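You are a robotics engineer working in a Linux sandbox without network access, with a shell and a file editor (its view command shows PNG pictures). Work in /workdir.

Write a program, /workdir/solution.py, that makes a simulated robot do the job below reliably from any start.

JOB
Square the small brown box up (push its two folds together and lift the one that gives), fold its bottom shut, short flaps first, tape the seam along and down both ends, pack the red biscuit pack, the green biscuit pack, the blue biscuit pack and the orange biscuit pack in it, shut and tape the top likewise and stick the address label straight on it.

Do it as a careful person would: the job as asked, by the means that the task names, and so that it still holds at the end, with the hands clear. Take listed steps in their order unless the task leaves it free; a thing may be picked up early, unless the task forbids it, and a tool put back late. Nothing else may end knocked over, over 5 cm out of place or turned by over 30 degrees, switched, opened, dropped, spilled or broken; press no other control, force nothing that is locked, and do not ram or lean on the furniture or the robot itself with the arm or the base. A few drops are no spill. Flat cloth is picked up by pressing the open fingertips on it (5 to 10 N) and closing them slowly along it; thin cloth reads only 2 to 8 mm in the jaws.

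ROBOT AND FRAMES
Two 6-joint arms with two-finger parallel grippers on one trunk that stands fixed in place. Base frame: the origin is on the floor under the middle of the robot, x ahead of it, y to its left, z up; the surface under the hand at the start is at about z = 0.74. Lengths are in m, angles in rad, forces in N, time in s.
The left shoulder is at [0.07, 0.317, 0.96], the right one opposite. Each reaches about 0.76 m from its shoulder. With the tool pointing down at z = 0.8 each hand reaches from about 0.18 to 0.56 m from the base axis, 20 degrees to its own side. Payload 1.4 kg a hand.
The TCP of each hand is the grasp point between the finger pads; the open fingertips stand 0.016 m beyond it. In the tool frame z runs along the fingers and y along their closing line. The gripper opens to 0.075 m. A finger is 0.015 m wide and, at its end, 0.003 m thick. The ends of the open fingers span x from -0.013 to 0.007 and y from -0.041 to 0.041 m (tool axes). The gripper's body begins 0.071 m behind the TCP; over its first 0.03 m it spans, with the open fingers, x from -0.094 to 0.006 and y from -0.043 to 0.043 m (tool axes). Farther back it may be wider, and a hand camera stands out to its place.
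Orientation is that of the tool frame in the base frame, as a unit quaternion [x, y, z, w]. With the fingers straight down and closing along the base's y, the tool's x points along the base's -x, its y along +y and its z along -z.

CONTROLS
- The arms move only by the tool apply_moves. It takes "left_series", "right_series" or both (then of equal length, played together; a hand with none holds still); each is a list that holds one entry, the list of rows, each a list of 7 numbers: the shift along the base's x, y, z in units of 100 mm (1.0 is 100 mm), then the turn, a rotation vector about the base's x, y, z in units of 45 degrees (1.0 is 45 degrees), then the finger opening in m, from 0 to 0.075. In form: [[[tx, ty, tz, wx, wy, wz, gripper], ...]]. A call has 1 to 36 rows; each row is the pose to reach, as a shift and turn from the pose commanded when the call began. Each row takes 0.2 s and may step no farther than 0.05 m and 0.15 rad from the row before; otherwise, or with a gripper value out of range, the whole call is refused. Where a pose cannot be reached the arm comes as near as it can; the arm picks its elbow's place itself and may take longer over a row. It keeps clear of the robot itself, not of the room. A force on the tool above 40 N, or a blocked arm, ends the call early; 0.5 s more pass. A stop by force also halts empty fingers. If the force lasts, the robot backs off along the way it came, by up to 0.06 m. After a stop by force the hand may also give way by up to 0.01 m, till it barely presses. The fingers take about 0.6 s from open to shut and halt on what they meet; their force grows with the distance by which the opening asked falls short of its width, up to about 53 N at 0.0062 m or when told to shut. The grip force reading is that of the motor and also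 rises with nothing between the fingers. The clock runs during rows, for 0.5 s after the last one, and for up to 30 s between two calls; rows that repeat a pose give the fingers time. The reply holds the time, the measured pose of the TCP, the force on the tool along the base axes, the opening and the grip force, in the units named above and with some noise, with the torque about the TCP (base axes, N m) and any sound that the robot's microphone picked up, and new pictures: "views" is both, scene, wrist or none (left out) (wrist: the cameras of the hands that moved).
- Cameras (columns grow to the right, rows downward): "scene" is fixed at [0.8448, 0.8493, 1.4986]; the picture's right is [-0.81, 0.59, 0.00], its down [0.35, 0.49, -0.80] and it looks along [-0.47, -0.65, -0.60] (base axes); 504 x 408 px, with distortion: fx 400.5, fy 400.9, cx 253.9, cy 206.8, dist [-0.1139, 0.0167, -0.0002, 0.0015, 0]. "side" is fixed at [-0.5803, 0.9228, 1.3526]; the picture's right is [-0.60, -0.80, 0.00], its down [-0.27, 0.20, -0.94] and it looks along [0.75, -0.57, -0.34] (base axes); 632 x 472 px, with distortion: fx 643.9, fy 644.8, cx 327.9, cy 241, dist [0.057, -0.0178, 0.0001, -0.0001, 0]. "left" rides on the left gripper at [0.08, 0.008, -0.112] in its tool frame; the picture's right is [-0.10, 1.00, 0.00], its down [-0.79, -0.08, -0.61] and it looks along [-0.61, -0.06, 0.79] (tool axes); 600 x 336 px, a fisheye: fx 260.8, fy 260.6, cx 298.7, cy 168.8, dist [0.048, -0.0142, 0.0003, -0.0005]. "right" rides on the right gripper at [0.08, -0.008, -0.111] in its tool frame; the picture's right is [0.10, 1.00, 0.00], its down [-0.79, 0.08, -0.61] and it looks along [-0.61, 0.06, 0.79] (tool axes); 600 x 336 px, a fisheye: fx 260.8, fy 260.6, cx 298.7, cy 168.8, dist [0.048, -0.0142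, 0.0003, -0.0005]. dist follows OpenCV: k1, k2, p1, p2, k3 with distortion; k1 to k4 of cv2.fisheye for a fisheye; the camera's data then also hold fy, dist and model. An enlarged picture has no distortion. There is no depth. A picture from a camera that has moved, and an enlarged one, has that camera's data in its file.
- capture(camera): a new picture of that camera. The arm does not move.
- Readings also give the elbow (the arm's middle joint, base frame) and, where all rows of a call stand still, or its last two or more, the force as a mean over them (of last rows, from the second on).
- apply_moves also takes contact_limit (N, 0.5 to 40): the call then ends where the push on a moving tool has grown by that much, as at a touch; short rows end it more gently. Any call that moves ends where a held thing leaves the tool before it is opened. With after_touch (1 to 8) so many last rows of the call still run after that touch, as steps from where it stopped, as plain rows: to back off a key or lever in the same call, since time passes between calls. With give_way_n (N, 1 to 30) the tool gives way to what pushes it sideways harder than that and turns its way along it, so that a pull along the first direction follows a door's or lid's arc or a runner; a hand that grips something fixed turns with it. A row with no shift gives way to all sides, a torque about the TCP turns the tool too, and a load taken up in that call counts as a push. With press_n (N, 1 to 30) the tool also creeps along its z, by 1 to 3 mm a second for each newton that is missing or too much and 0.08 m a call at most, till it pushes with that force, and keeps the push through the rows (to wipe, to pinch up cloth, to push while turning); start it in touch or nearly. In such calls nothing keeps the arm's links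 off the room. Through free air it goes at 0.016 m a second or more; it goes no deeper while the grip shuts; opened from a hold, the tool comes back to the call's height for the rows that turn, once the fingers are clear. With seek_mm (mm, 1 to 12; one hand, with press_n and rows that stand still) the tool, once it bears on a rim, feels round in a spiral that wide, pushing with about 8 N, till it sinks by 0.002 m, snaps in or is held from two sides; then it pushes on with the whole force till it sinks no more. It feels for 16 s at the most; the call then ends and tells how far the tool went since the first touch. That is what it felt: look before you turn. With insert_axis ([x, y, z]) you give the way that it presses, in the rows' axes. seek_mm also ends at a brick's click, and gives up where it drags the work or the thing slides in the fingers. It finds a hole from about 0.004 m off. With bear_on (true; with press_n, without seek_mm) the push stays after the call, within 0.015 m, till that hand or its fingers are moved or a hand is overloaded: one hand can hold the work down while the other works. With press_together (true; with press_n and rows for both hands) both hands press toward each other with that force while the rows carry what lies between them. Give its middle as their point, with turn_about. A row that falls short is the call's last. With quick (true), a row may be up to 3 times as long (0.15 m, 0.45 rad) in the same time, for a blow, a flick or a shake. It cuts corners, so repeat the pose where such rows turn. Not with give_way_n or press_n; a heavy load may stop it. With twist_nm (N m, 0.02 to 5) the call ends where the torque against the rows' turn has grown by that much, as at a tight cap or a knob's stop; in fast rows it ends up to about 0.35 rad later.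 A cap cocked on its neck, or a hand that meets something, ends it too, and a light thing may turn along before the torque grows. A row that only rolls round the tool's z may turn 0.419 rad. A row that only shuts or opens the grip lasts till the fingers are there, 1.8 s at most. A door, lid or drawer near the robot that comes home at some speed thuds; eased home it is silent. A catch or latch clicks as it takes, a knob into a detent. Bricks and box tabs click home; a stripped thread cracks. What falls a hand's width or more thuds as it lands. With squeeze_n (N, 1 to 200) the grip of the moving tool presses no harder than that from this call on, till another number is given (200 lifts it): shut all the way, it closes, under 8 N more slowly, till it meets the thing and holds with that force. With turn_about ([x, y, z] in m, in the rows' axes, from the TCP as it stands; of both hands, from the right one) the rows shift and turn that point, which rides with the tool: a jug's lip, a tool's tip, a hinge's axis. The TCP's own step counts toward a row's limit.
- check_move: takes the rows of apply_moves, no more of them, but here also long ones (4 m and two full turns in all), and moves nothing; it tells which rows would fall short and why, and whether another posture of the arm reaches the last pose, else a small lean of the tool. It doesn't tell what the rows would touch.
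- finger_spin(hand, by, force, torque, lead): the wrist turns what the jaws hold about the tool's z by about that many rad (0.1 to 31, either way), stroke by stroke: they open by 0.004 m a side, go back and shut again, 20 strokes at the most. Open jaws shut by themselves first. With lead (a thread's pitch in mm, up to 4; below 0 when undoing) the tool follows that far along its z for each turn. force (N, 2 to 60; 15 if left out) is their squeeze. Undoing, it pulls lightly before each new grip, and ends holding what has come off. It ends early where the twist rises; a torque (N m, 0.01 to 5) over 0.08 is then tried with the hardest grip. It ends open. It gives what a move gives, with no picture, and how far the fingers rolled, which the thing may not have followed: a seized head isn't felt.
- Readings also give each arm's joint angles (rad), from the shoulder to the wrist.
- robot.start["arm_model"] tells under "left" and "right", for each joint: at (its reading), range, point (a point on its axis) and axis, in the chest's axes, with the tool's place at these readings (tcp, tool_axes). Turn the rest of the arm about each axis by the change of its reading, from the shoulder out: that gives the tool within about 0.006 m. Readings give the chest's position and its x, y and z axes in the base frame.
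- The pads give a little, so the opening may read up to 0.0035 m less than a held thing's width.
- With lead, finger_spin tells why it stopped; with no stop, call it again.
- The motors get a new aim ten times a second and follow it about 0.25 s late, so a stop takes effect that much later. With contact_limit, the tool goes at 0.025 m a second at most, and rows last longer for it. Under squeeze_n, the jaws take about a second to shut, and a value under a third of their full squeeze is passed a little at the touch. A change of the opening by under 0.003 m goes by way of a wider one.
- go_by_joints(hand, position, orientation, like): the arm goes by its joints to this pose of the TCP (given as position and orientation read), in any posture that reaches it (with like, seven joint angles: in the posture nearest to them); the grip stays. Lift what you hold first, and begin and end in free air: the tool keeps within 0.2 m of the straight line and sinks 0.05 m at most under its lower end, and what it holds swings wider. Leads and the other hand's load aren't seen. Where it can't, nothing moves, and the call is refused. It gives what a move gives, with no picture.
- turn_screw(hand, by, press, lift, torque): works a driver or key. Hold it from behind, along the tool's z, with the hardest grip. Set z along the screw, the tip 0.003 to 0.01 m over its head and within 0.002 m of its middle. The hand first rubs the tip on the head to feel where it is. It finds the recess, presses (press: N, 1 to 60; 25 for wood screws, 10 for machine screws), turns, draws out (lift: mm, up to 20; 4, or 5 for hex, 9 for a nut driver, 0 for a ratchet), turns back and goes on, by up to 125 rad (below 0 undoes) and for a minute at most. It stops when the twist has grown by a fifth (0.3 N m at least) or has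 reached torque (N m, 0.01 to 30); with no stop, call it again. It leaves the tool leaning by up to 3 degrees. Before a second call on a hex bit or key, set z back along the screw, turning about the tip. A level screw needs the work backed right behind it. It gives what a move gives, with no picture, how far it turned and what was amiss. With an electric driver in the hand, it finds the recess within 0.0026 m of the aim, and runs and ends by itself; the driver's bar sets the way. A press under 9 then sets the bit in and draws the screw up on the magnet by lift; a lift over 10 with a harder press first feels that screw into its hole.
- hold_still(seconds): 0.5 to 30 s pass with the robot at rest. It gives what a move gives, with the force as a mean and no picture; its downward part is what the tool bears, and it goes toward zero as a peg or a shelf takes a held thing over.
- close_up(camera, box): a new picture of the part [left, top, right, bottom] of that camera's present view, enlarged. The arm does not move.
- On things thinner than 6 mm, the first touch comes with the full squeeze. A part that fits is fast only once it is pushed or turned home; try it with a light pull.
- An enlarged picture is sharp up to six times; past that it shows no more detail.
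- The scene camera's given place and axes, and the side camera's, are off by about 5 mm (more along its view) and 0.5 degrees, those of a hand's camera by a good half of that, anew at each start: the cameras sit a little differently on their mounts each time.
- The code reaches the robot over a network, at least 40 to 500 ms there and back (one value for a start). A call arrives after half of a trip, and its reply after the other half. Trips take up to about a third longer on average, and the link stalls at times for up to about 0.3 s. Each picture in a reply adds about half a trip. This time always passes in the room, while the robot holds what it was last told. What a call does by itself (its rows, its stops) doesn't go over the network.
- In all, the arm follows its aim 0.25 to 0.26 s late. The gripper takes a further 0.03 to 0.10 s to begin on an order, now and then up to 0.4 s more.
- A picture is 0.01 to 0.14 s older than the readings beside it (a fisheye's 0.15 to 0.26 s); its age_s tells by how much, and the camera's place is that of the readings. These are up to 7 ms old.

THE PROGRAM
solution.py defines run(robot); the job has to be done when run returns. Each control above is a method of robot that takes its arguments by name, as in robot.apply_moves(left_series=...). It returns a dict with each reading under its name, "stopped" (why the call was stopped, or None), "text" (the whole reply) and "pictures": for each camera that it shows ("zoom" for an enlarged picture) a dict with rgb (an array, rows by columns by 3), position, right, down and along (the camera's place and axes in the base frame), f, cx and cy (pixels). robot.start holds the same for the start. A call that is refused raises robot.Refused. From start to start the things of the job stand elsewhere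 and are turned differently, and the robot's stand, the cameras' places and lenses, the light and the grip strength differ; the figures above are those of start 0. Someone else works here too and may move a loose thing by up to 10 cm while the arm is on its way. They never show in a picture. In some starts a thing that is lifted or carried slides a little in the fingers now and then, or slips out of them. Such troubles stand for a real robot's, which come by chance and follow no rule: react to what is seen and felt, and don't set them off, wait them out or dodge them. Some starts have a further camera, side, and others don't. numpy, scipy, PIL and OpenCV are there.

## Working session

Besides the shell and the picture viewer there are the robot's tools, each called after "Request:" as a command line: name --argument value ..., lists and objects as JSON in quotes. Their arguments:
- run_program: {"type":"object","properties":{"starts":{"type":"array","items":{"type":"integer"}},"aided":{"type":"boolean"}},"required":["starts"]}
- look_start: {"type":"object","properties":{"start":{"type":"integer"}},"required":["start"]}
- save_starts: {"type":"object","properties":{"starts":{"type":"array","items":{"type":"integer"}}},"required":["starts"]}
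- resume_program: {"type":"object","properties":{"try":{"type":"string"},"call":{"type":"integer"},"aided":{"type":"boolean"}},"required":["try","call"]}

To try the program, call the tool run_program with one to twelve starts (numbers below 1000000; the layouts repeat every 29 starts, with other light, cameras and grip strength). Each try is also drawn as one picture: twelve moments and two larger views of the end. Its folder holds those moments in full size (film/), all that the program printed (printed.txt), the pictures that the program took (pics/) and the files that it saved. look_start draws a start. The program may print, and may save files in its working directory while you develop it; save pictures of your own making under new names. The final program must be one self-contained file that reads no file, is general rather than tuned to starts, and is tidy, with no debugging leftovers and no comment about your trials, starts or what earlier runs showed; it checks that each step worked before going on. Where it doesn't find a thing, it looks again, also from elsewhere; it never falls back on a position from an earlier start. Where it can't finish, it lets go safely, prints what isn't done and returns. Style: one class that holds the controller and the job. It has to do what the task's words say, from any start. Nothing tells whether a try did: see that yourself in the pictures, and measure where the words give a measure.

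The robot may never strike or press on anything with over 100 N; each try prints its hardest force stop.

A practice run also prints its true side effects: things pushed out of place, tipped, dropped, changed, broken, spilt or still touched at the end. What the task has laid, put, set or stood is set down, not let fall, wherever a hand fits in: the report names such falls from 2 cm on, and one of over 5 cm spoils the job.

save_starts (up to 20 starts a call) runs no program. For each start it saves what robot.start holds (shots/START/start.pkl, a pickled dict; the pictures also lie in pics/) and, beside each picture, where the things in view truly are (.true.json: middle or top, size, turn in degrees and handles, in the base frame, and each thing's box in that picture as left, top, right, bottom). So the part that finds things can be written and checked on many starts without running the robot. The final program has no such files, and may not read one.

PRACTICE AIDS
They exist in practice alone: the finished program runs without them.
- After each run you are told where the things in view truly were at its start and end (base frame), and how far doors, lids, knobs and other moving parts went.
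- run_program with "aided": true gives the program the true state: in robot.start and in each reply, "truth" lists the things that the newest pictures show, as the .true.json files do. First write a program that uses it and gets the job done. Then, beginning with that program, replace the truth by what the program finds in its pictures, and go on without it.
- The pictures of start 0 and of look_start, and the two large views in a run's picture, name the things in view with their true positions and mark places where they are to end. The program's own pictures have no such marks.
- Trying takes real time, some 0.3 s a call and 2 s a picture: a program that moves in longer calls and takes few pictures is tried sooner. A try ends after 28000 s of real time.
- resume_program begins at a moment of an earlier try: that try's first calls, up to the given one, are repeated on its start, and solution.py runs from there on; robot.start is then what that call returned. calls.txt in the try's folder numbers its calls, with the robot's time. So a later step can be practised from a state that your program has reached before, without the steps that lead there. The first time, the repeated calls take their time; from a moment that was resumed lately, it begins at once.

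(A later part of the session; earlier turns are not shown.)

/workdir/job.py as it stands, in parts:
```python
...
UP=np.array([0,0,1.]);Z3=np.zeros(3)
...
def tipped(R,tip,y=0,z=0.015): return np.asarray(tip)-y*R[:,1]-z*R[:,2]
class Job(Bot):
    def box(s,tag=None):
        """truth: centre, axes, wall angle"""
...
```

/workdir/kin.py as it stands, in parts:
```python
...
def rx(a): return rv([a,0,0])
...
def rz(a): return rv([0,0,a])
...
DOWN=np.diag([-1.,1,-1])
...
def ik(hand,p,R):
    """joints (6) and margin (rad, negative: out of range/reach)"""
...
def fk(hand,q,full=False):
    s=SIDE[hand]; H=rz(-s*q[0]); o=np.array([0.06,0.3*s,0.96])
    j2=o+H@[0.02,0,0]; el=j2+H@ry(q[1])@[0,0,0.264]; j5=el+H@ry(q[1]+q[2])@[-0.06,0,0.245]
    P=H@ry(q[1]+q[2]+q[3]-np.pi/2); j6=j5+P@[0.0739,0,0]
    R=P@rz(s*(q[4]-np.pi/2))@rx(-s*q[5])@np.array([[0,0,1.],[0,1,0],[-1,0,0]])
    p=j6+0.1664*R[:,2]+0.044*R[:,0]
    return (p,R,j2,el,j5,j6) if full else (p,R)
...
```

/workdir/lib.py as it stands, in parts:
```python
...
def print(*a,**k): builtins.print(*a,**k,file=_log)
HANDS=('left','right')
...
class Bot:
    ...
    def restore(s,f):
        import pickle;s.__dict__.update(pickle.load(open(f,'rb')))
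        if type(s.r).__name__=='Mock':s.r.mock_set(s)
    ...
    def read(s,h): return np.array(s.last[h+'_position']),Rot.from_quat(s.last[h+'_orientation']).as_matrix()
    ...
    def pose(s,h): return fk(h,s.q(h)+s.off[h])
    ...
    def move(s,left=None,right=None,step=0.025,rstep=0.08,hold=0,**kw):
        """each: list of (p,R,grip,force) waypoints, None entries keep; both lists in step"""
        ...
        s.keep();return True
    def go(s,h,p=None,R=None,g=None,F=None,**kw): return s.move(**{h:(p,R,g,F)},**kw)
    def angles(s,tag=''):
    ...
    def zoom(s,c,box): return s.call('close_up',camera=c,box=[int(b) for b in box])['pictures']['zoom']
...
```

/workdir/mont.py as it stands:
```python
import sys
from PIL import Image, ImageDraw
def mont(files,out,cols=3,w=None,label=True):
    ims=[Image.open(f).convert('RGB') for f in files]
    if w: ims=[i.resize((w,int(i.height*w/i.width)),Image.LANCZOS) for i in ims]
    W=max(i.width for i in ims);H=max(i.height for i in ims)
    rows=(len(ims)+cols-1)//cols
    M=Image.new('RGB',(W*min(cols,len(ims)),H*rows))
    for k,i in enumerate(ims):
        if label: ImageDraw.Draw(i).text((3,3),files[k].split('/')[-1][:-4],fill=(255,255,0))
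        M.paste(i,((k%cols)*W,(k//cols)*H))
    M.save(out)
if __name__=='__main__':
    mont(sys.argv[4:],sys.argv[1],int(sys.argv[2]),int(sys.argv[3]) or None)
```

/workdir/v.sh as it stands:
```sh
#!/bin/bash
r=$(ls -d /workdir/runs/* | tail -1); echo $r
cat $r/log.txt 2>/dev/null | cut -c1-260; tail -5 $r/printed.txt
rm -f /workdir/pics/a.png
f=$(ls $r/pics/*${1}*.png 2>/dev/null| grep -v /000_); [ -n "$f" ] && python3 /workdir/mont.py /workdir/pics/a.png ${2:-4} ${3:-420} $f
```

Request:
resume_program --try "011_start1" --call 9 --aided true

```text
start 1: the program ran to its end; ended at 49 s after 27 calls; force stops 0; side effects: none; picture: runs/020_start1/film.png
truly, at the start (base frame, m): small brown box middle [0.444, 0.055, 0.742], turned -90.0 degrees; red biscuit pack middle [0.437, 0.325, 0.767], turned 93.0 degrees; small brown box inside top [0.402, 0.055, 0.818], turned -90.0 degrees; green biscuit pack middle [0.532, 0.337, 0.767], turned 96.0 degrees; blue biscuit pack middle [0.418, 0.467, 0.767], turned 99.0 degrees; orange biscuit pack middle [0.513, 0.48, 0.767], turned 102.0 degrees; address label middle [0.5, -0.485, 0.823], turned -90.0 degrees; small brown box back bottom flap middle [0.358, -0.095, 0.751], turned to 0.0 degrees (shut 90.0, open 0.0); small brown box right bottom flap middle [0.362, -0.13, 0.744], turned to -0.0 degrees (shut 90.0, open 0.0); small brown box front bottom flap middle [0.358, 0.055, 0.742], turned to 0.0 degrees (shut 90.0, open 0.0); small brown box left bottom flap middle [0.362, 0.09, 0.748], turned to 0.0 degrees (shut 90.0, open 0.0); small brown box back wall middle [0.445, -0.095, 0.751], turned to 178.0 degrees (shut 90.0, open 0.0); small brown box left wall middle [0.444,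 0.09, 0.748], turned to 2.0 degrees (shut 90.0, open 0.0); small brown box back top flap middle [0.531, -0.095, 0.751], turned to 0.0 degrees (shut 90.0, open 0.0); small brown box front top flap middle [0.531, 0.055, 0.742], turned to 0.0 degrees (shut 90.0, open 0.0); small brown box left top flap middle [0.527, 0.09, 0.748], turned to 0.0 degrees (shut 90.0, open 0.0)
truly, at the end (base frame, m): small brown box middle [0.416, 0.094, 0.742], turned -88.0 degrees; red biscuit pack middle [0.437, 0.325, 0.767], turned 93.0 degrees; small brown box inside top [0.374, 0.093, 0.818], turned -88.0 degrees; green biscuit pack middle [0.532, 0.337, 0.767], turned 96.0 degrees; blue biscuit pack middle [0.418, 0.467, 0.767], turned 99.0 degrees; orange biscuit pack middle [0.513, 0.48, 0.767], turned 102.0 degrees; address label middle [0.5, -0.485, 0.823], turned -90.0 degrees; pack board middle [0.475, 0.402, 0.744], turned 8.0 degrees; small brown box back wall middle [0.42, -0.056, 0.751], turned to 178.0 degrees (shut 90.0, open 0.0); small brown box back top flap middle [0.506, -0.054, 0.751], turned to 0.6 degrees (shut 90.0, open 0.0); small brown box right bottom flap middle [0.339, -0.093, 0.744], turned to 0.1 degrees (shut 90.0, open 0.0); small brown box back bottom flap middle [0.334, -0.058, 0.751], turned to 0.3 degrees (shut 90.0, open 0.0); red tape gun middle [0.453, -0.318, 0.777], turned 2.0 degrees; small brown box left wall middle [0.415, 0.129, 0.748], turned to 2.0 degrees (shut 90.0, open 0.0); small brown box left top flap middle [0.497, 0.131, 0.748], turned to 0.3 degrees (shut 90.0, open 0.0); small brown box front top flap middle [0.502, 0.096, 0.742], turned to 0.1 degrees (shut 90.0, open 0.0)
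truly, parts that move: small brown box back bottom flap turns from 90 (shut) to 0 (open) degrees: 0 at the start, 0 to 0.3 on the way, 0.3 at the end; small brown box right bottom flap turns from 90 (shut) to 0 (open) degrees: -0 at the start, -0 to 0.1 on the way, 0.1 at the end; small brown box front bottom flap turns from 90 (shut) to 0 (open) degrees: 0 at the start, 0 to 0 on the way, 0 at the end; small brown box left bottom flap turns from 90 (shut) to 0 (open) degrees: 0 at the start, 0 to 0.1 on the way, 0.1 at the end; small brown box back wall turns from 90 (shut) to 0 (open) degrees: 178 at the start, 178 to 178 on the way, 178 at the end; small brown box left wall turns from 90 (shut) to 0 (open) degrees: 2 at the start, 2 to 2 on the way, 2 at the end; small brown box back top flap turns from 90 (shut) to 0 (open) degrees: 0 at the start, 0 to 0.6 on the way, 0.6 at the end; small brown box front top flap turns from 90 (shut) to 0 (open) degrees: 0 at the start, 0 to 0.1 on the way, 0.1 at the end
```

```bash
cd /workdir && ./v.sh zoom 3 420
```

```text
/workdir/runs/020_start1
[11] flat: c=[ 0.425 -0.003  0.746] X=[ 0.01 -1.   -0.  ] Z=[-1.   -0.01 -0.  ] th=2.0 Bt=0 Lb=0 Lt=0 Rb=-0 Rt=-0
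[12] down L p=[0.42  0.202 0.755] dp=[-3  0  6] dr=[-0.6  0.7  0.9] F=[-0.8, 0.4, 6.5] w=0.0 
[12] down R p=[ 0.425 -0.194  0.759] dp=[-2  0  0] dr=[-0.6 -0.  -0.3] F=[0.7, -1.0, 1.1] w=0.0096 
[14] sq L p=[0.42  0.197 0.757] dp=[-4 -5  2] dr=[-1.   0.7  0.6] F=[0.8, 8.8, -0.1] w=0.0 
[14] sq R p=[ 0.431 -0.179  0.757] dp=[ 4 -1 -2] dr=[-1.  -1.1 -0.3] F=[-5.3, -11.3, 3.0] w=0.0102 
[16] 14: c=[0.422 0.006 0.757] X=[ 0.04 -1.    0.02] Z=[-1.   -0.04 -0.01] th=2.0 Bt=0 Ft=0 Lb=0 Lt=0 Rb=0 Rt=0
[18] 18: c=[0.422 0.006 0.757] X=[ 0.04 -1.    0.02] Z=[-1.   -0.04 -0.01] th=2.0 Bt=0 Ft=0 Lb=0 Lt=0 Rb=0 Rt=0
[20] 22: c=[0.422 0.006 0.757] X=[ 0.04 -1.    0.02] Z=[-1.   -0.04 -0.02] th=2.0 Bt=0 Ft=0 Lb=0 Lt=0 Rb=0 Rt=0
[22] 26: c=[0.422 0.006 0.758] X=[ 0.04 -1.    0.02] Z=[-1.   -0.04 -0.02] th=2.0 Bt=0 Ft=0 Lb=0 Lt=0 Rb=0 Rt=0
[24] up: c=[0.419 0.026 0.82 ] X=[ 0.02 -0.93  0.36] Z=[-1.   -0.03 -0.02] th=2.0 Bt=0 Ft=0 Lb=0 Lt=0 Rb=0 Rt=0
[24]  L p=[0.419 0.204 0.756] dp=[ 0  7 -1] dr=[ 1.2 -0.1  1.2] F=[2.3, 5.6, 5.0] w=0.0 
[24]  R p=[ 0.427 -0.134  0.901] dp=[ -3 -99  -1] dr=[-19.7   2.   -0.6] F=[-8.0, -22.9, 4.2] w=0.0112 
[28] left off: c=[0.418 0.019 0.746] X=[ 0.03 -1.   -0.  ] Z=[-1.   -0.03  0.  ] th=2.0 Bb=0 Bt=1 Ft=0 Rb=0 Rt=-0
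[30] over: c=[0.418 0.019 0.746] X=[ 0.03 -1.    0.  ] Z=[-1.   -0.03  0.  ] th=2.0 Bb=0 Bt=1 Fb=0 Ft=0 Lb=0 Lt=0
[30]  L p=[0.416 0.359 0.927] dp=[-2  1  0] dr=[ 0.1  0.5 -0.3] F=[-7.6, -4.0, -2.0] w=0.0 
[30]  R p=[0.423 0.083 0.835] dp=[ -6  -3 -13] dr=[-2.   1.  -0.2] F=[0.8, -0.7, 2.7] w=0.0096 
[33] back: c=[0.418 0.019 0.746] X=[ 0.03 -1.   -0.  ] Z=[-1.   -0.03  0.  ] th=2.0 Bb=0 Bt=1 Ft=0 Rb=0 Rt=-0
[35] rest: c=[0.418 0.019 0.746] X=[ 0.03 -1.   -0.  ] Z=[-1.   -0.03 -0.  ] th=2.0 Bb=0 Bt=1 Rb=0 Rt=-0
```

View /workdir/pics/a.png

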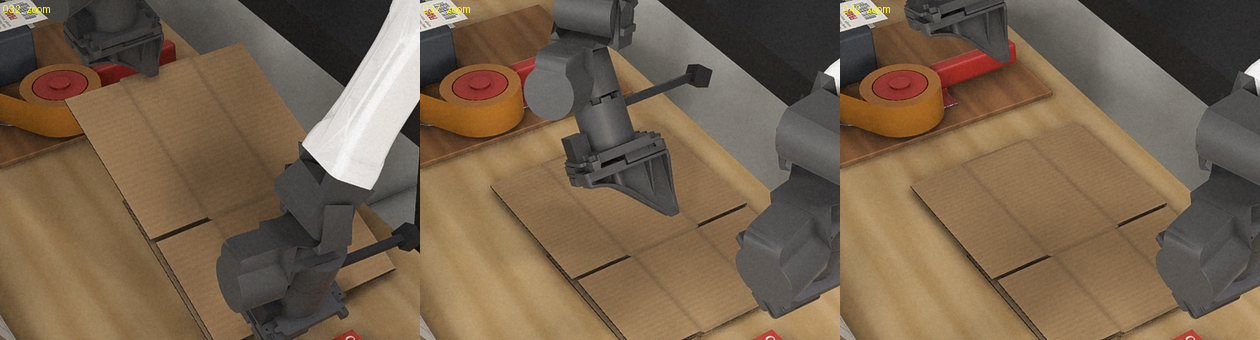

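```bash
cd /workdir && cat > solution.py <<'E'
import sys,os
sys.path.insert(0,'/workdir')
from job import *
def run(robot):
    s=Job(robot,1);s.restore('/workdir/runs/011_start1/state_9.pkl')
    for tl,wl,tr,w in ((25,0,25,.0124),(25,0,25,.006),(25,0,25,.018),(25,0,15,.017),(25,0,15,.024),(25,0,35,.008),(25,0,25,.028),(25,.03,25,.0124),(25,.03,25,.006),(25,.03,25,.018),(25,.03,15,.017),(25,0,25,.009),(25,0,25,.015)):
        s.move(left=(s.pose('left')[0]+[0,0.005,0.035],None,None,Z3),right=(s.pose('right')[0]+[0,-0.005,0.035],None,None,Z3))
        c,B,th=s.box();X=B[:,0]*[1,1,0];X/=np.linalg.norm(X);Q=rz(np.arctan2(X[1],X[0])+np.pi/2)
        c=c*[1,1,0]+.74*UP;L=c-.185*X;Rf=c+.185*X
        RL=Q@rx(-tl*D)@DOWN;RR=Q@rx(tr*D)@DOWN
        pl=tipped(RL,L-.012*X,wl/2);pr=tipped(RR,Rf+.008*X+(.0125-(w+.003)*np.sin(tr*D))*UP,-w/2)
        if w<.02:pr=tipped(RR,Rf-.005*X+.0125*UP,w/2+.0015)
        s.move(left=[(pl+.04*UP,RL,wl),(pl-.004*UP,)],right=[(pr+.03*UP,RR,w),(pr-.012*UP,)],step=0.012)
        pl[2]=s.pose('left')[0][2];pr[2]=s.pose('right')[0][2];z0=(pl[2],pr[2])
        k=0.022 if c[1]>-0.01 else 0.0
        s.move(left=(pl+k*X,None,None,-3*UP),right=(pr-(.024-k)*X,None,None,-3*UP),step=0.006)
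        s.move(left=(None,None,None,10*X-6*UP),right=(None,None,None,-10*X-4*UP),hold=1)
        pl=s.pose('left')[0];pr=s.pose('right')[0];z1=(pl[2],pr[2]);s.zoom('left',[250,100,350,180]);s.zoom('right',[250,100,350,180])
        s.move(left=(None,None,None,10*X-6*UP),right=(s.des['right'][0]+.025*UP,None,None,-10*X),step=0.006);c,B,th=s.box();F=10
        zz=[(c-.185*B[:,0])[2],(c+.185*B[:,0])[2],s.pose('left')[0][2],s.pose('right')[0][2]]
        for F1 in (13,16,19,22,26):
            if s.th>4 or abs(s.last['right_contact_force'][1])<F-7:break
            F=F1;s.move(left=(None,None,None,F*X-6*UP),right=(None,None,None,-F*X),hold=1);s.box()
        f=lambda z:np.round((np.array(z)-.74)*1000,1)
        print((tl,wl,tr,w),'F',F,'th',s.th,'down',f(z0),'sq',f(z1),'folds,tcps',f(zz),s.last['right_contact_force'][1],c[:2].round(3))
        s.move(left=(None,None,None,5*X-4*UP),right=(None,None,None,-5*X))
        s.go('right',s.des['right'][0]-[0,0,0.02],step=0.006)
        s.move(left=(None,None,None,Z3),right=(None,None,None,Z3))
E
python3 mock.py 1
```

```text
  !! margin left -0.188 [-59.  19.  82.  98.  79. -62.] | before: (25, 0, 25, 0.0124) F 10 th 2.0 down [0.
  !! margin left -0.156 [-56.  16.  86.  93.  76. -58.] | before: (25, 0, 25, 0.0124) F 10 th 2.0 down [0.
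mock ok, time 149
```

Request:
resume_program --try "011_start1" --call 9 --aided true

```text
start 1: the program ran to its end; ended at 185 s after 162 calls; force stops 0; side effects: order carton back is still touched; picture: runs/021_start1/film.png
truly, at the start (base frame, m): small brown box middle [0.444, 0.055, 0.742], turned -90.0 degrees; red biscuit pack middle [0.437, 0.325, 0.767], turned 93.0 degrees; small brown box inside top [0.402, 0.055, 0.818], turned -90.0 degrees; green biscuit pack middle [0.532, 0.337, 0.767], turned 96.0 degrees; blue biscuit pack middle [0.418, 0.467, 0.767], turned 99.0 degrees; orange biscuit pack middle [0.513, 0.48, 0.767], turned 102.0 degrees; address label middle [0.5, -0.485, 0.823], turned -90.0 degrees; small brown box back bottom flap middle [0.358, -0.095, 0.751], turned to 0.0 degrees (shut 90.0, open 0.0); small brown box right bottom flap middle [0.362, -0.13, 0.744], turned to -0.0 degrees (shut 90.0, open 0.0); small brown box front bottom flap middle [0.358, 0.055, 0.742], turned to 0.0 degrees (shut 90.0, open 0.0); small brown box left bottom flap middle [0.362, 0.09, 0.748], turned to 0.0 degrees (shut 90.0, open 0.0); small brown box back wall middle [0.445, -0.095, 0.751], turned to 178.0 degrees (shut 90.0, open 0.0); small brown box left wall middle [0.444, 0.09, 0.748], turned to 2.0 degrees (shut 90.0, open 0.0); small brown box back top flap middle [0.531, -0.095, 0.751], turned to 0.0 degrees (shut 90.0, open 0.0); small brown box front top flap middle [0.531, 0.055, 0.742], turned to 0.0 degrees (shut 90.0, open 0.0); small brown box left top flap middle [0.527, 0.09, 0.748], turned to 0.0 degrees (shut 90.0, open 0.0)
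truly, at the end (base frame, m): small brown box middle [0.408, 0.005, 0.742], turned -89.0 degrees; red biscuit pack middle [0.437, 0.325, 0.767], turned 93.0 degrees; small brown box inside top [0.366, 0.004, 0.819], turned -89.0 degrees; green biscuit pack middle [0.532, 0.337, 0.767], turned 96.0 degrees; blue biscuit pack middle [0.418, 0.467, 0.767], turned 99.0 degrees; orange biscuit pack middle [0.513, 0.48, 0.767], turned 102.0 degrees; address label middle [0.5, -0.486, 0.823], turned -90.0 degrees; small brown box right wall middle [0.411, -0.181, 0.744], turned to 2.0 degrees (shut 90.0, open 0.0); small brown box back wall middle [0.41, -0.145, 0.751], turned to 178.0 degrees (shut 90.0, open 0.0); small brown box left wall middle [0.407, 0.04, 0.749], turned to 2.0 degrees (shut 90.0, open 0.0); small brown box right bottom flap middle [0.328, -0.182, 0.744], turned to 0.1 degrees (shut 90.0, open 0.0); small brown box back top flap middle [0.497, -0.144, 0.751], turned to 0.0 degrees (shut 90.0, open 0.0); small brown box left bottom flap middle [0.325, 0.038, 0.749], turned to 0.1 degrees (shut 90.0, open 0.0); small brown box left top flap middle [0.49, 0.041, 0.749], turned to 0.0 degrees (shut 90.0, open 0.0); small brown box back bottom flap middle [0.324, -0.147, 0.751], turned to 0.0 degrees (shut 90.0, open 0.0); small brown box front bottom flap middle [0.322, 0.003, 0.742], turned to 0.1 degrees (shut 90.0, open 0.0)
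truly, parts that move: small brown box back bottom flap turns from 90 (shut) to 0 (open) degrees: 0 at the start, 0 to 0 on the way, 0 at the end; small brown box right bottom flap turns from 90 (shut) to 0 (open) degrees: -0 at the start, -0 to 0.1 on the way, 0.1 at the end; small brown box front bottom flap turns from 90 (shut) to 0 (open) degrees: 0 at the start, 0 to 0.1 on the way, 0.1 at the end; small brown box left bottom flap turns from 90 (shut) to 0 (open) degrees: 0 at the start, 0 to 0.1 on the way, 0.1 at the end; small brown box back wall turns from 90 (shut) to 0 (open) degrees: 178 at the start, 169.3 to 178 on the way, 178 at the end; small brown box left wall turns from 90 (shut) to 0 (open) degrees: 2 at the start, 2 to 10.7 on the way, 2 at the end; small brown box back top flap turns from 90 (shut) to 0 (open) degrees: 0 at the start, 0 to 0 on the way, 0 at the end; small brown box front top flap turns from 90 (shut) to 0 (open) degrees: 0 at the start, 0 to 0 on the way, 0 at the end
```

```bash
cd /workdir && ./v.sh zoom 8 230
```

```text
/workdir/runs/021_start1
(25, 0, 25, 0.0124) F 10 th 2.0 down [15.7 18.1] sq [25.5 28.7] folds,tcps [ 6.4  6.1 25.  55. ] -0.9 [ 0.427 -0.045]
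(25, 0, 25, 0.006) F 10 th 2.0 down [15.7 28.2] sq [21.3 37.1] folds,tcps [ 9.3  3.8 21.5 65. ] -1.3 [ 0.426 -0.066]
(25, 0, 25, 0.018) F 10 th 2.0 down [15.4 41.8] sq [17.9 49.5] folds,tcps [ 6.4  6.1 17.5 78.7] 0.0 [ 0.421 -0.07 ]
(25, 0, 15, 0.017) F 10 th 2.0 down [15.8 35.7] sq [17.9 44.2] folds,tcps [ 6.4  6.1 17.9 67.1] -1.6 [ 0.42 -0.07]
(25, 0, 15, 0.024) F 10 th 2.0 down [15.6 20.1] sq [17.3 29.5] folds,tcps [10.7  3.3 17.3 51.6] -1.4 [ 0.419 -0.069]
(25, 0, 35, 0.008) F 10 th 2.0 down [15.1 33. ] sq [18.8 38.5] folds,tcps [ 6.4  6.1 18.8 71.3] 0.1 [ 0.419 -0.069]
(25, 0, 25, 0.028) F 10 th 2.0 down [15.6 27.7] sq [16.9 34. ] folds,tcps [10.7  3.3 16.9 62.1] -1.3 [ 0.417 -0.069]
(25, 0.03, 25, 0.0124) F 10 th 2.0 down [22.4 24.1] sq [24.9 29.7] folds,tcps [12.4  2.1 24.9 58.2] -0.7 [ 0.416 -0.069]
(25, 0.03, 25, 0.006) F 10 th 2.0 down [22.4 19.5] sq [25.3 27.2] folds,tcps [11.8  2.9 25.3 53.8] -0.5 [ 0.416 -0.07 ]
(25, 0.03, 25, 0.018) F 10 th 2.0 down [22.6 23.3] sq [25.7 30.6] folds,tcps [11.8  3.  25.7 59.3] -0.1 [ 0.415 -0.07 ]
(25, 0.03, 15, 0.017) F 19 th 10.7 down [22.1 19.1] sq [23.4 20.2] folds,tcps [ 8.1 24.5 23.4 41.5] -16.2 [ 0.413 -0.06 ]
(25, 0, 25, 0.009) F 10 th 2.0 down [15.2 17.4] sq [21.  28.2] folds,tcps [13.9  1.  21.2 55.4] -0.3 [ 0.412 -0.071]
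(25, 0, 25, 0.015) F 10 th 2.0 down [15.6 19.6] sq [17.6 29.1] folds,tcps [13.5  1.7 17.6 59.4] -0.7 [ 0.409 -0.071]
```

View /workdir/pics/a.png

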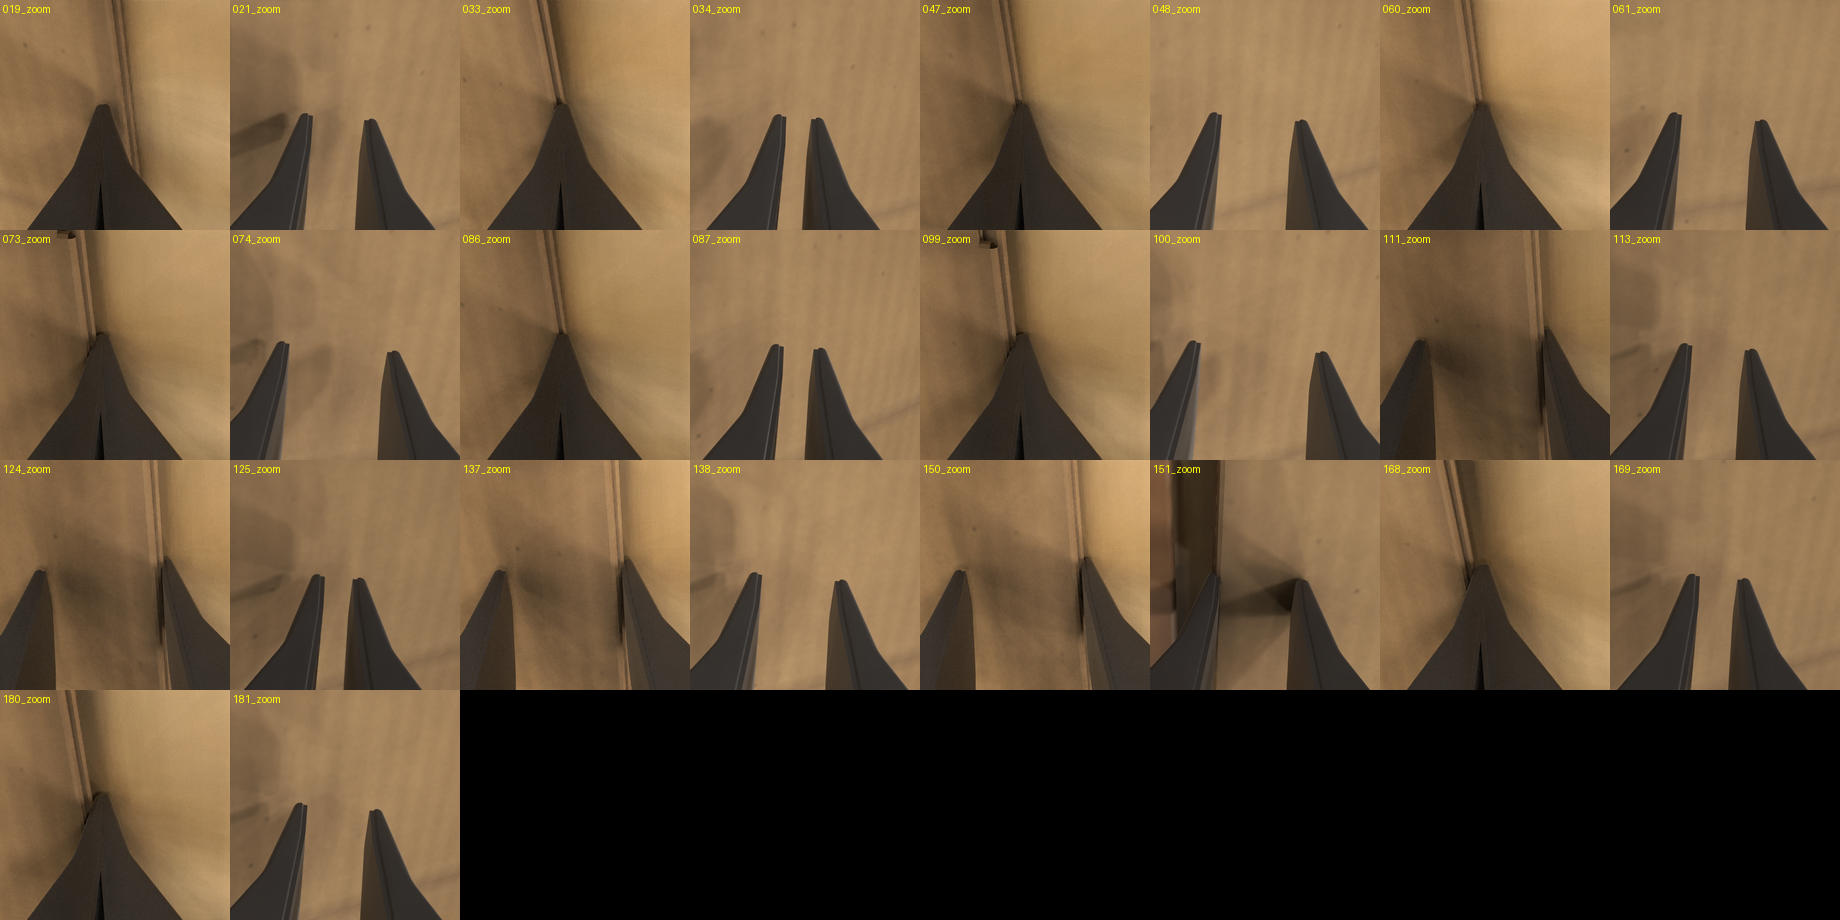

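```bash
cd /workdir && python3 - <<'E'
s=open('lib.py').read()
s=s.replace("    def go(s,h","""    def rebase(s,h,F):
        \"\"\"the place reached becomes the aim; the push is carried on as force F\"\"\"
        s.des[h]=(s.pose(h)[0],s.des[h][1]);s.qd[h]=ik(h,*s.des[h])[0]-s.off[h];s.force[h]=np.array(F,float);return s.des[h][0]
    def go(s,h""")
open('lib.py','w').write(s)
E
cat > solution.py <<'E'
import sys,os
sys.path.insert(0,'/workdir')
from job import *
def run(robot):
    s=Job(robot,1);s.restore('/workdir/runs/011_start1/state_9.pkl')
    s.move(left=(s.des['left'][0]+[0,0.005,0.045],None,None,Z3),right=(s.des['right'][0]+[0,-0.005,0.045],None,None,Z3))
    for tl,wl,tr,w in ((25,0,15,.017),(25,0,15,.024),(25,0,15,.012),(25,0,15,.032),(25,0,25,.012),(25,0,25,.018),(25,.03,15,.017),(25,.03,15,.024),(25,.03,15,.012),(25,.03,15,.032),(15,.05,15,.02),(15,.05,25,.012)):
        c,B,th=s.box();X=B[:,0]*[1,1,0];X/=np.linalg.norm(X);Q=rz(np.arctan2(X[1],X[0])+np.pi/2)
        c=c*[1,1,0]+.74*UP;L=c-.185*X;Rf=c+.185*X
        RL=Q@rx(-tl*D)@DOWN;RR=Q@rx(tr*D)@DOWN
        pl=tipped(RL,L-.010*X,wl/2);pr=tipped(RR,Rf-(w/2)*X+.0125*UP,w/2+.0015)
        s.move(left=[(pl+.04*UP,RL,wl),(pl-.012*UP,)],right=[(pr+.03*UP,RR,w),(pr-.018*UP,)],step=0.012)
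        z0=[s.pose(h)[0][2] for h in HANDS]
        s.go('right',s.des['right'][0]-(.035+w/2)*X,step=0.008);z1=[s.pose(h)[0][2] for h in HANDS]
        s.rebase('left',3*X-5*UP);s.rebase('right',-5*X-3*UP)
        s.move(left=(None,None,None,10*X-6*UP),right=(None,None,None,-10*X-3*UP),hold=1)
        z2=[s.pose(h)[0][2] for h in HANDS];s.zoom('left',[250,100,350,180]);s.zoom('right',[250,100,350,180])
        s.move(left=(None,None,None,10*X-6*UP),right=(s.des['right'][0]+.025*UP,None,None,-10*X),step=0.006);c,B,th=s.box();F=10
        zz=[(c-.185*B[:,0])[2],(c+.185*B[:,0])[2],s.pose('left')[0][2],s.pose('right')[0][2]]
        for F1 in (13,16,19,22,26):
            if s.th>4 or abs(s.last['right_contact_force'][1])<F-7:break
            F=F1;s.move(left=(None,None,None,F*X-6*UP),right=(None,None,None,-F*X),hold=1);s.box()
        f=lambda z:np.round((np.array(z)-.74)*1000,1)
        print((tl,wl,tr,w),'F',F,'th',s.th,'down',f(z0),'in',f(z1),'sq',f(z2),'folds,tcps',f(zz),s.last['right_contact_force'][1],c[:2].round(3))
        s.move(left=(None,None,None,4*X-4*UP),right=(None,None,None,-4*X))
        s.go('right',s.des['right'][0]-[0,0,0.022],step=0.006)
        s.move(left=[(None,None,None,Z3),(s.des['left'][0]-.01*X+.04*UP,)],right=[(None,None,None,Z3),(s.des['right'][0]+.01*X+.03*UP,)])
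        c,B,th=s.box();d=np.array([.42,.0,0])-c*[1,1,0]
        if np.linalg.norm(d)>.008:
            p=c*[1,1,0]+[0,-.08,.765];s.move(right=[(p+.03*UP,DOWN,.07),(p-.02*UP,),(p-.02*UP+d*(1+.01/np.linalg.norm(d)),),(p+d+.04*UP,)],step=.012)
E
python3 mock.py 1
```

```text
mock ok, time 194
```

Request:
resume_program --try "011_start1" --call 9 --aided true

```text
start 1: the program ran to its end; ended at 281 s after 212 calls; force stops 1, the hardest at 40 N; side effects: none; picture: runs/022_start1/film.png
truly, at the start (base frame, m): small brown box middle [0.444, 0.055, 0.742], turned -90.0 degrees; red biscuit pack middle [0.437, 0.325, 0.767], turned 93.0 degrees; small brown box inside top [0.402, 0.055, 0.818], turned -90.0 degrees; green biscuit pack middle [0.532, 0.337, 0.767], turned 96.0 degrees; blue biscuit pack middle [0.418, 0.467, 0.767], turned 99.0 degrees; orange biscuit pack middle [0.513, 0.48, 0.767], turned 102.0 degrees; address label middle [0.5, -0.485, 0.823], turned -90.0 degrees; small brown box back bottom flap middle [0.358, -0.095, 0.751], turned to 0.0 degrees (shut 90.0, open 0.0); small brown box right bottom flap middle [0.362, -0.13, 0.744], turned to -0.0 degrees (shut 90.0, open 0.0); small brown box front bottom flap middle [0.358, 0.055, 0.742], turned to 0.0 degrees (shut 90.0, open 0.0); small brown box left bottom flap middle [0.362, 0.09, 0.748], turned to 0.0 degrees (shut 90.0, open 0.0); small brown box back wall middle [0.445, -0.095, 0.751], turned to 178.0 degrees (shut 90.0, open 0.0); small brown box left wall middle [0.444, 0.09, 0.748], turned to 2.0 degrees (shut 90.0, open 0.0); small brown box back top flap middle [0.531, -0.095, 0.751], turned to 0.0 degrees (shut 90.0, open 0.0); small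 brown box front top flap middle [0.531, 0.055, 0.742], turned to 0.0 degrees (shut 90.0, open 0.0); small brown box left top flap middle [0.527, 0.09, 0.748], turned to 0.0 degrees (shut 90.0, open 0.0)
truly, at the end (base frame, m): small brown box middle [0.419, 0.083, 0.742], turned -89.0 degrees; red biscuit pack middle [0.437, 0.325, 0.767], turned 93.0 degrees; small brown box inside top [0.377, 0.082, 0.818], turned -89.0 degrees; green biscuit pack middle [0.532, 0.337, 0.767], turned 96.0 degrees; blue biscuit pack middle [0.418, 0.467, 0.767], turned 99.0 degrees; orange biscuit pack middle [0.513, 0.48, 0.767], turned 102.0 degrees; address label middle [0.5, -0.485, 0.823], turned -90.0 degrees; small brown box back wall middle [0.422, -0.067, 0.751], turned to 178.0 degrees (shut 90.0, open 0.0); small brown box right wall middle [0.423, -0.102, 0.744], turned to 2.0 degrees (shut 90.0, open 0.0); small brown box back top flap middle [0.509, -0.065, 0.751], turned to 0.3 degrees (shut 90.0, open 0.0); small brown box left wall middle [0.418, 0.118, 0.748], turned to 2.0 degrees (shut 90.0, open 0.0); small brown box back bottom flap middle [0.336, -0.069, 0.751], turned to 0.4 degrees (shut 90.0, open 0.0); small brown box right bottom flap middle [0.341, -0.104, 0.744], turned to 0.0 degrees (shut 90.0, open 0.0); small brown box left bottom flap middle [0.336, 0.116, 0.748], turned to 0.0 degrees (shut 90.0, open 0.0); small brown box left top flap middle [0.501, 0.12, 0.748], turned to 0.0 degrees (shut 90.0, open 0.0); small brown box front bottom flap middle [0.333, 0.081, 0.742], turned to 0.3 degrees (shut 90.0, open 0.0)
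truly, parts that move: small brown box back bottom flap turns from 90 (shut) to 0 (open) degrees: 0 at the start, 0 to 0.4 on the way, 0.4 at the end; small brown box right bottom flap turns from 90 (shut) to 0 (open) degrees: -0 at the start, -0.1 to 0.1 on the way, 0 at the end; small brown box front bottom flap turns from 90 (shut) to 0 (open) degrees: 0 at the start, 0 to 0.4 on the way, 0.3 at the end; small brown box left bottom flap turns from 90 (shut) to 0 (open) degrees: 0 at the start, 0 to 0.2 on the way, 0 at the end; small brown box back wall turns from 90 (shut) to 0 (open) degrees: 178 at the start, 169.4 to 178 on the way, 178 at the end; small brown box left wall turns from 90 (shut) to 0 (open) degrees: 2 at the start, 2 to 10.6 on the way, 2 at the end; small brown box back top flap turns from 90 (shut) to 0 (open) degrees: 0 at the start, 0 to 0.3 on the way, 0.3 at the end; small brown box front top flap turns from 90 (shut) to 0 (open) degrees: 0 at the start, 0 to 0.5 on the way, 0.3 at the end
```

```bash
cd /workdir && ./v.sh zoom 8 200
```

```text
/workdir/runs/022_start1
(25, 0, 15, 0.017) F 22 th 10.2 down [14.8 13.8] in [14.5 15.3] sq [15.4 15.2] folds,tcps [14.3 18.8 15.1 35.9] -16.7 [0.423 0.004]
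(25, 0, 15, 0.024) F 19 th 9.7 down [14.9 12.8] in [15.  14.4] sq [15.4 15. ] folds,tcps [14.4 18.5 15.4 35.3] -14.2 [0.421 0.011]
(25, 0, 15, 0.012) F 26 th 10.6 down [15.1 14.1] in [14.6 15. ] sq [15.2 16.1] folds,tcps [13.9 20.3 15.5 37.6] -20.8 [0.421 0.013]
(25, 0, 15, 0.032) F 26 th 10.1 down [14.6 12.6] in [14.8 13.9] sq [15.1 14.8] folds,tcps [14.2 19.3 15.4 35.2] -20.6 [0.417 0.012]
  TEXT ['stopped in row 5 (left hand): the force on the tool passed its limit at 40 N (the readings are from after the stop); the commanded pose is now the measured one']
(25, 0, 25, 0.012) F 10 th 2.0 down [14.3 17. ] in [14.7 16.7] sq [15.7 17.7] folds,tcps [ 6.4  6.1 18.1 32.6] 0.2 [ 0.423 -0.018]
(25, 0, 25, 0.018) F 26 th 2.0 down [15.3 11.2] in [14.9 11.9] sq [15.6 11.9] folds,tcps [14.  17.4 15.6 31.3] -18.1 [0.418 0.017]
(25, 0.03, 15, 0.017) F 16 th 2.0 down [21.  14.2] in [21.2 15.5] sq [22.5 15.3] folds,tcps [11.3 21.3 22.6 37.4] -8.1 [0.412 0.028]
(25, 0.03, 15, 0.024) F 13 th 2.0 down [21.3 13.2] in [20.9 15.3] sq [22.2 14.5] folds,tcps [11.4 19.6 22.2 36.5] -5.5 [0.417 0.029]
(25, 0.03, 15, 0.012) F 13 th 2.0 down [21.  14.2] in [20.9 15.9] sq [22.2 15.9] folds,tcps [11.1 21.4 22.2 37.5] -5.3 [0.417 0.031]
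(25, 0.03, 15, 0.032) F 13 th 2.0 down [20.7 12.2] in [20.9 14.8] sq [21.8 13.8] folds,tcps [11.2 21.6 21.9 35.7] -5.7 [0.418 0.03 ]
(15, 0.05, 15, 0.02) F 10 th 2.0 down [21.6 15.1] in [21.6 16.4] sq [22.3 17.4] folds,tcps [ 8.  20.6 22.  37.4] -1.6 [0.419 0.031]
(15, 0.05, 25, 0.012) F 13 th 2.0 down [21.2 14.1] in [21.2 14.9] sq [22.2 16.1] folds,tcps [ 7.5 24.2 22.3 39.3] -5.9 [0.418 0.028]
```

View /workdir/pics/a.png

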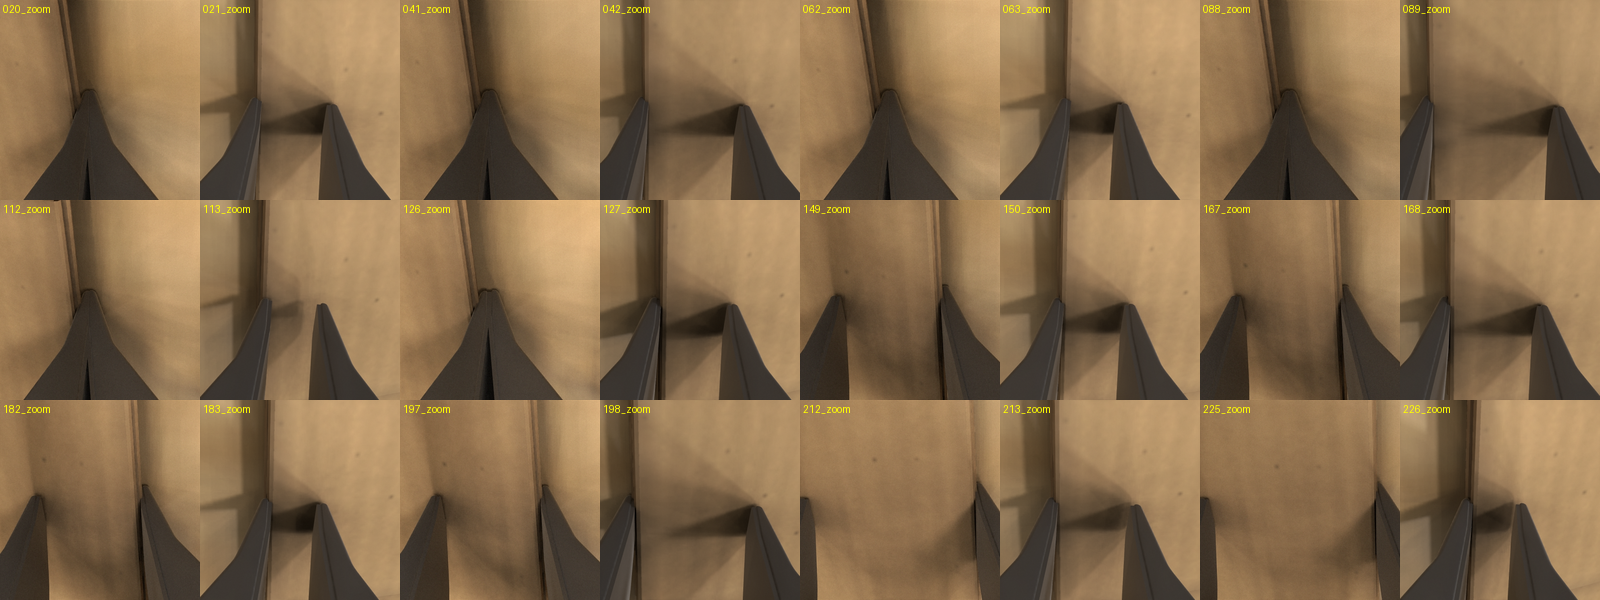

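```bash
cd /workdir
python3 - <<'E'
import json,numpy as np
from kin import *
np.set_printoptions(precision=3,suppress=True,linewidth=200)
for r in ('022_start1','015_start1'):
    J=[json.loads(l) for l in open(f'runs/{r}/joints.jsonl')]
    i=next(i for i,j in enumerate(J) if j['odd'])
    for j in J[i-7:i+4]:
        print(j['h'][0],j['t'],fk(j['h'],j['qc'])[0],fk(j['h'],j['q'])[0],((np.array(j['qc'])-j['q'])/D).round(1),j['F'],j['odd'])
    print()
E
```

```text
r 104.7 [ 0.448 -0.161  0.806] [ 0.444 -0.161  0.792] [-0.2 -1.5 -0.9  1.3 -0.7 -0.9] [-1.3, 0.3, -2.3] False
r 109.9 [ 0.429 -0.06   0.826] [ 0.423 -0.062  0.81 ] [ 0.1 -1.6 -1.1  0.8  0.7  0.4] [-0.7, -1.2, -3.8] False
l 113.8 [0.394 0.203 0.733] [0.398 0.204 0.754] [ 0.5  3.1  0.7 -3.4  0.7  0.5] [-1.4, 3.4, 11.2] False
r 113.8 [ 0.435 -0.171  0.742] [ 0.44  -0.169  0.765] [-0.1  2.7  1.1 -3.  -0.2 -0.8] [-1.5, -1.2, 9.0] False
r 115.6 [ 0.443 -0.124  0.748] [ 0.44  -0.157  0.764] [ 3.1  2.9 -0.1 -5.9 -3.   2.4] [-3.9, -11.7, 12.2] False
l 117.0 [0.388 0.171 0.746] [0.399 0.201 0.756] [ 3.1  1.9  1.7 -4.2 -4.5  2.4] [2.3, 13.2, 11.1] False
r 117.0 [ 0.436 -0.116  0.765] [ 0.44  -0.157  0.765] [ 2.2  2.  -0.  -4.  -9.5  1. ] [-2.6, -9.3, 7.3] False
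l 118.9 [0.388 0.171 0.746] [0.402 0.189 0.758] [ 2.1  1.8  1.7 -2.7 -2.2  1.1] [2.1, -1.6, 0.0] True
r 118.9 [ 0.434 -0.113  0.815] [ 0.432 -0.13   0.78 ] [ 0.6 -3.4 -1.3  2.5 -4.4  0.8] [-0.9, 0.2, -0.2] True
l 120.3 [0.4   0.18  0.754] [0.402 0.191 0.757] [ 0.9  0.9  0.3 -1.5 -2.3  0.5] [-0.1, 1.2, 1.3] False
r 120.3 [ 0.429 -0.114  0.786] [ 0.431 -0.125  0.781] [ 0.6 -0.1 -0.1 -0.2 -2.7  0.6] [0.7, 0.2, -0.1] False

l 115.0 [0.418 0.152 0.761] [0.415 0.189 0.76 ] [ 2.2  0.9 -0.5 -3.1 -6.8  2.4] [-2.3, 8.1, 3.4] False
r 115.0 [ 0.425 -0.137  0.803] [ 0.422 -0.174  0.784] [ 2.2 -1.3 -0.8 -1.1 -6.9  2. ] [-3.2, -7.9, -2.2] False
r 116.7 [ 0.414 -0.14   0.756] [ 0.421 -0.174  0.757] [ 2.2  1.2  0.4 -2.7 -7.1  2. ] [2.0, -8.9, 5.2] False
l 118.1 [0.418 0.185 0.766] [0.415 0.191 0.761] [ 0.3 -0.3 -0.6  0.3 -0.9  0.7] [-1.7, 1.8, -0.5] False
r 118.1 [ 0.414 -0.175  0.746] [ 0.421 -0.177  0.757] [ 0.5  1.4  0.7 -1.2 -0.2  0.2] [0.2, -0.9, 4.5] False
l 119.1 [0.422 0.204 0.801] [0.419 0.204 0.79 ] [-0.3 -1.2 -0.9  1.6 -0.8 -1.1] [-0.6, -1.1, -2.7] False
r 119.1 [ 0.426 -0.189  0.798] [ 0.421 -0.19   0.786] [-0.1 -1.4 -0.8  1.  -0.7 -0.8] [0.2, -0.4, -2.2] False
l 121.2 [0.403 0.211 0.735] [0.407 0.21  0.756] [-0.3  2.8  1.1 -3.2 -0.6 -0.6] [-0.1, 0.1, 2.4] True
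r 121.2 [ 0.412 -0.199  0.743] [ 0.414 -0.199  0.758] [ 0.4  2.2  0.3 -2.   0.7  0.7] [-0.9, -0.2, -1.3] True
l 122.6 [0.413 0.179 0.753] [0.41  0.186 0.757] [ 0.4  1.1 -1.  -0.6 -1.   1.1] [-7.0, 3.4, 2.0] False
r 122.6 [ 0.424 -0.206  0.772] [ 0.416 -0.206  0.764] [-0.4 -1.  -0.6 -0.2 -0.5 -1. ] [-1.5, 0.6, -4.3] False
```

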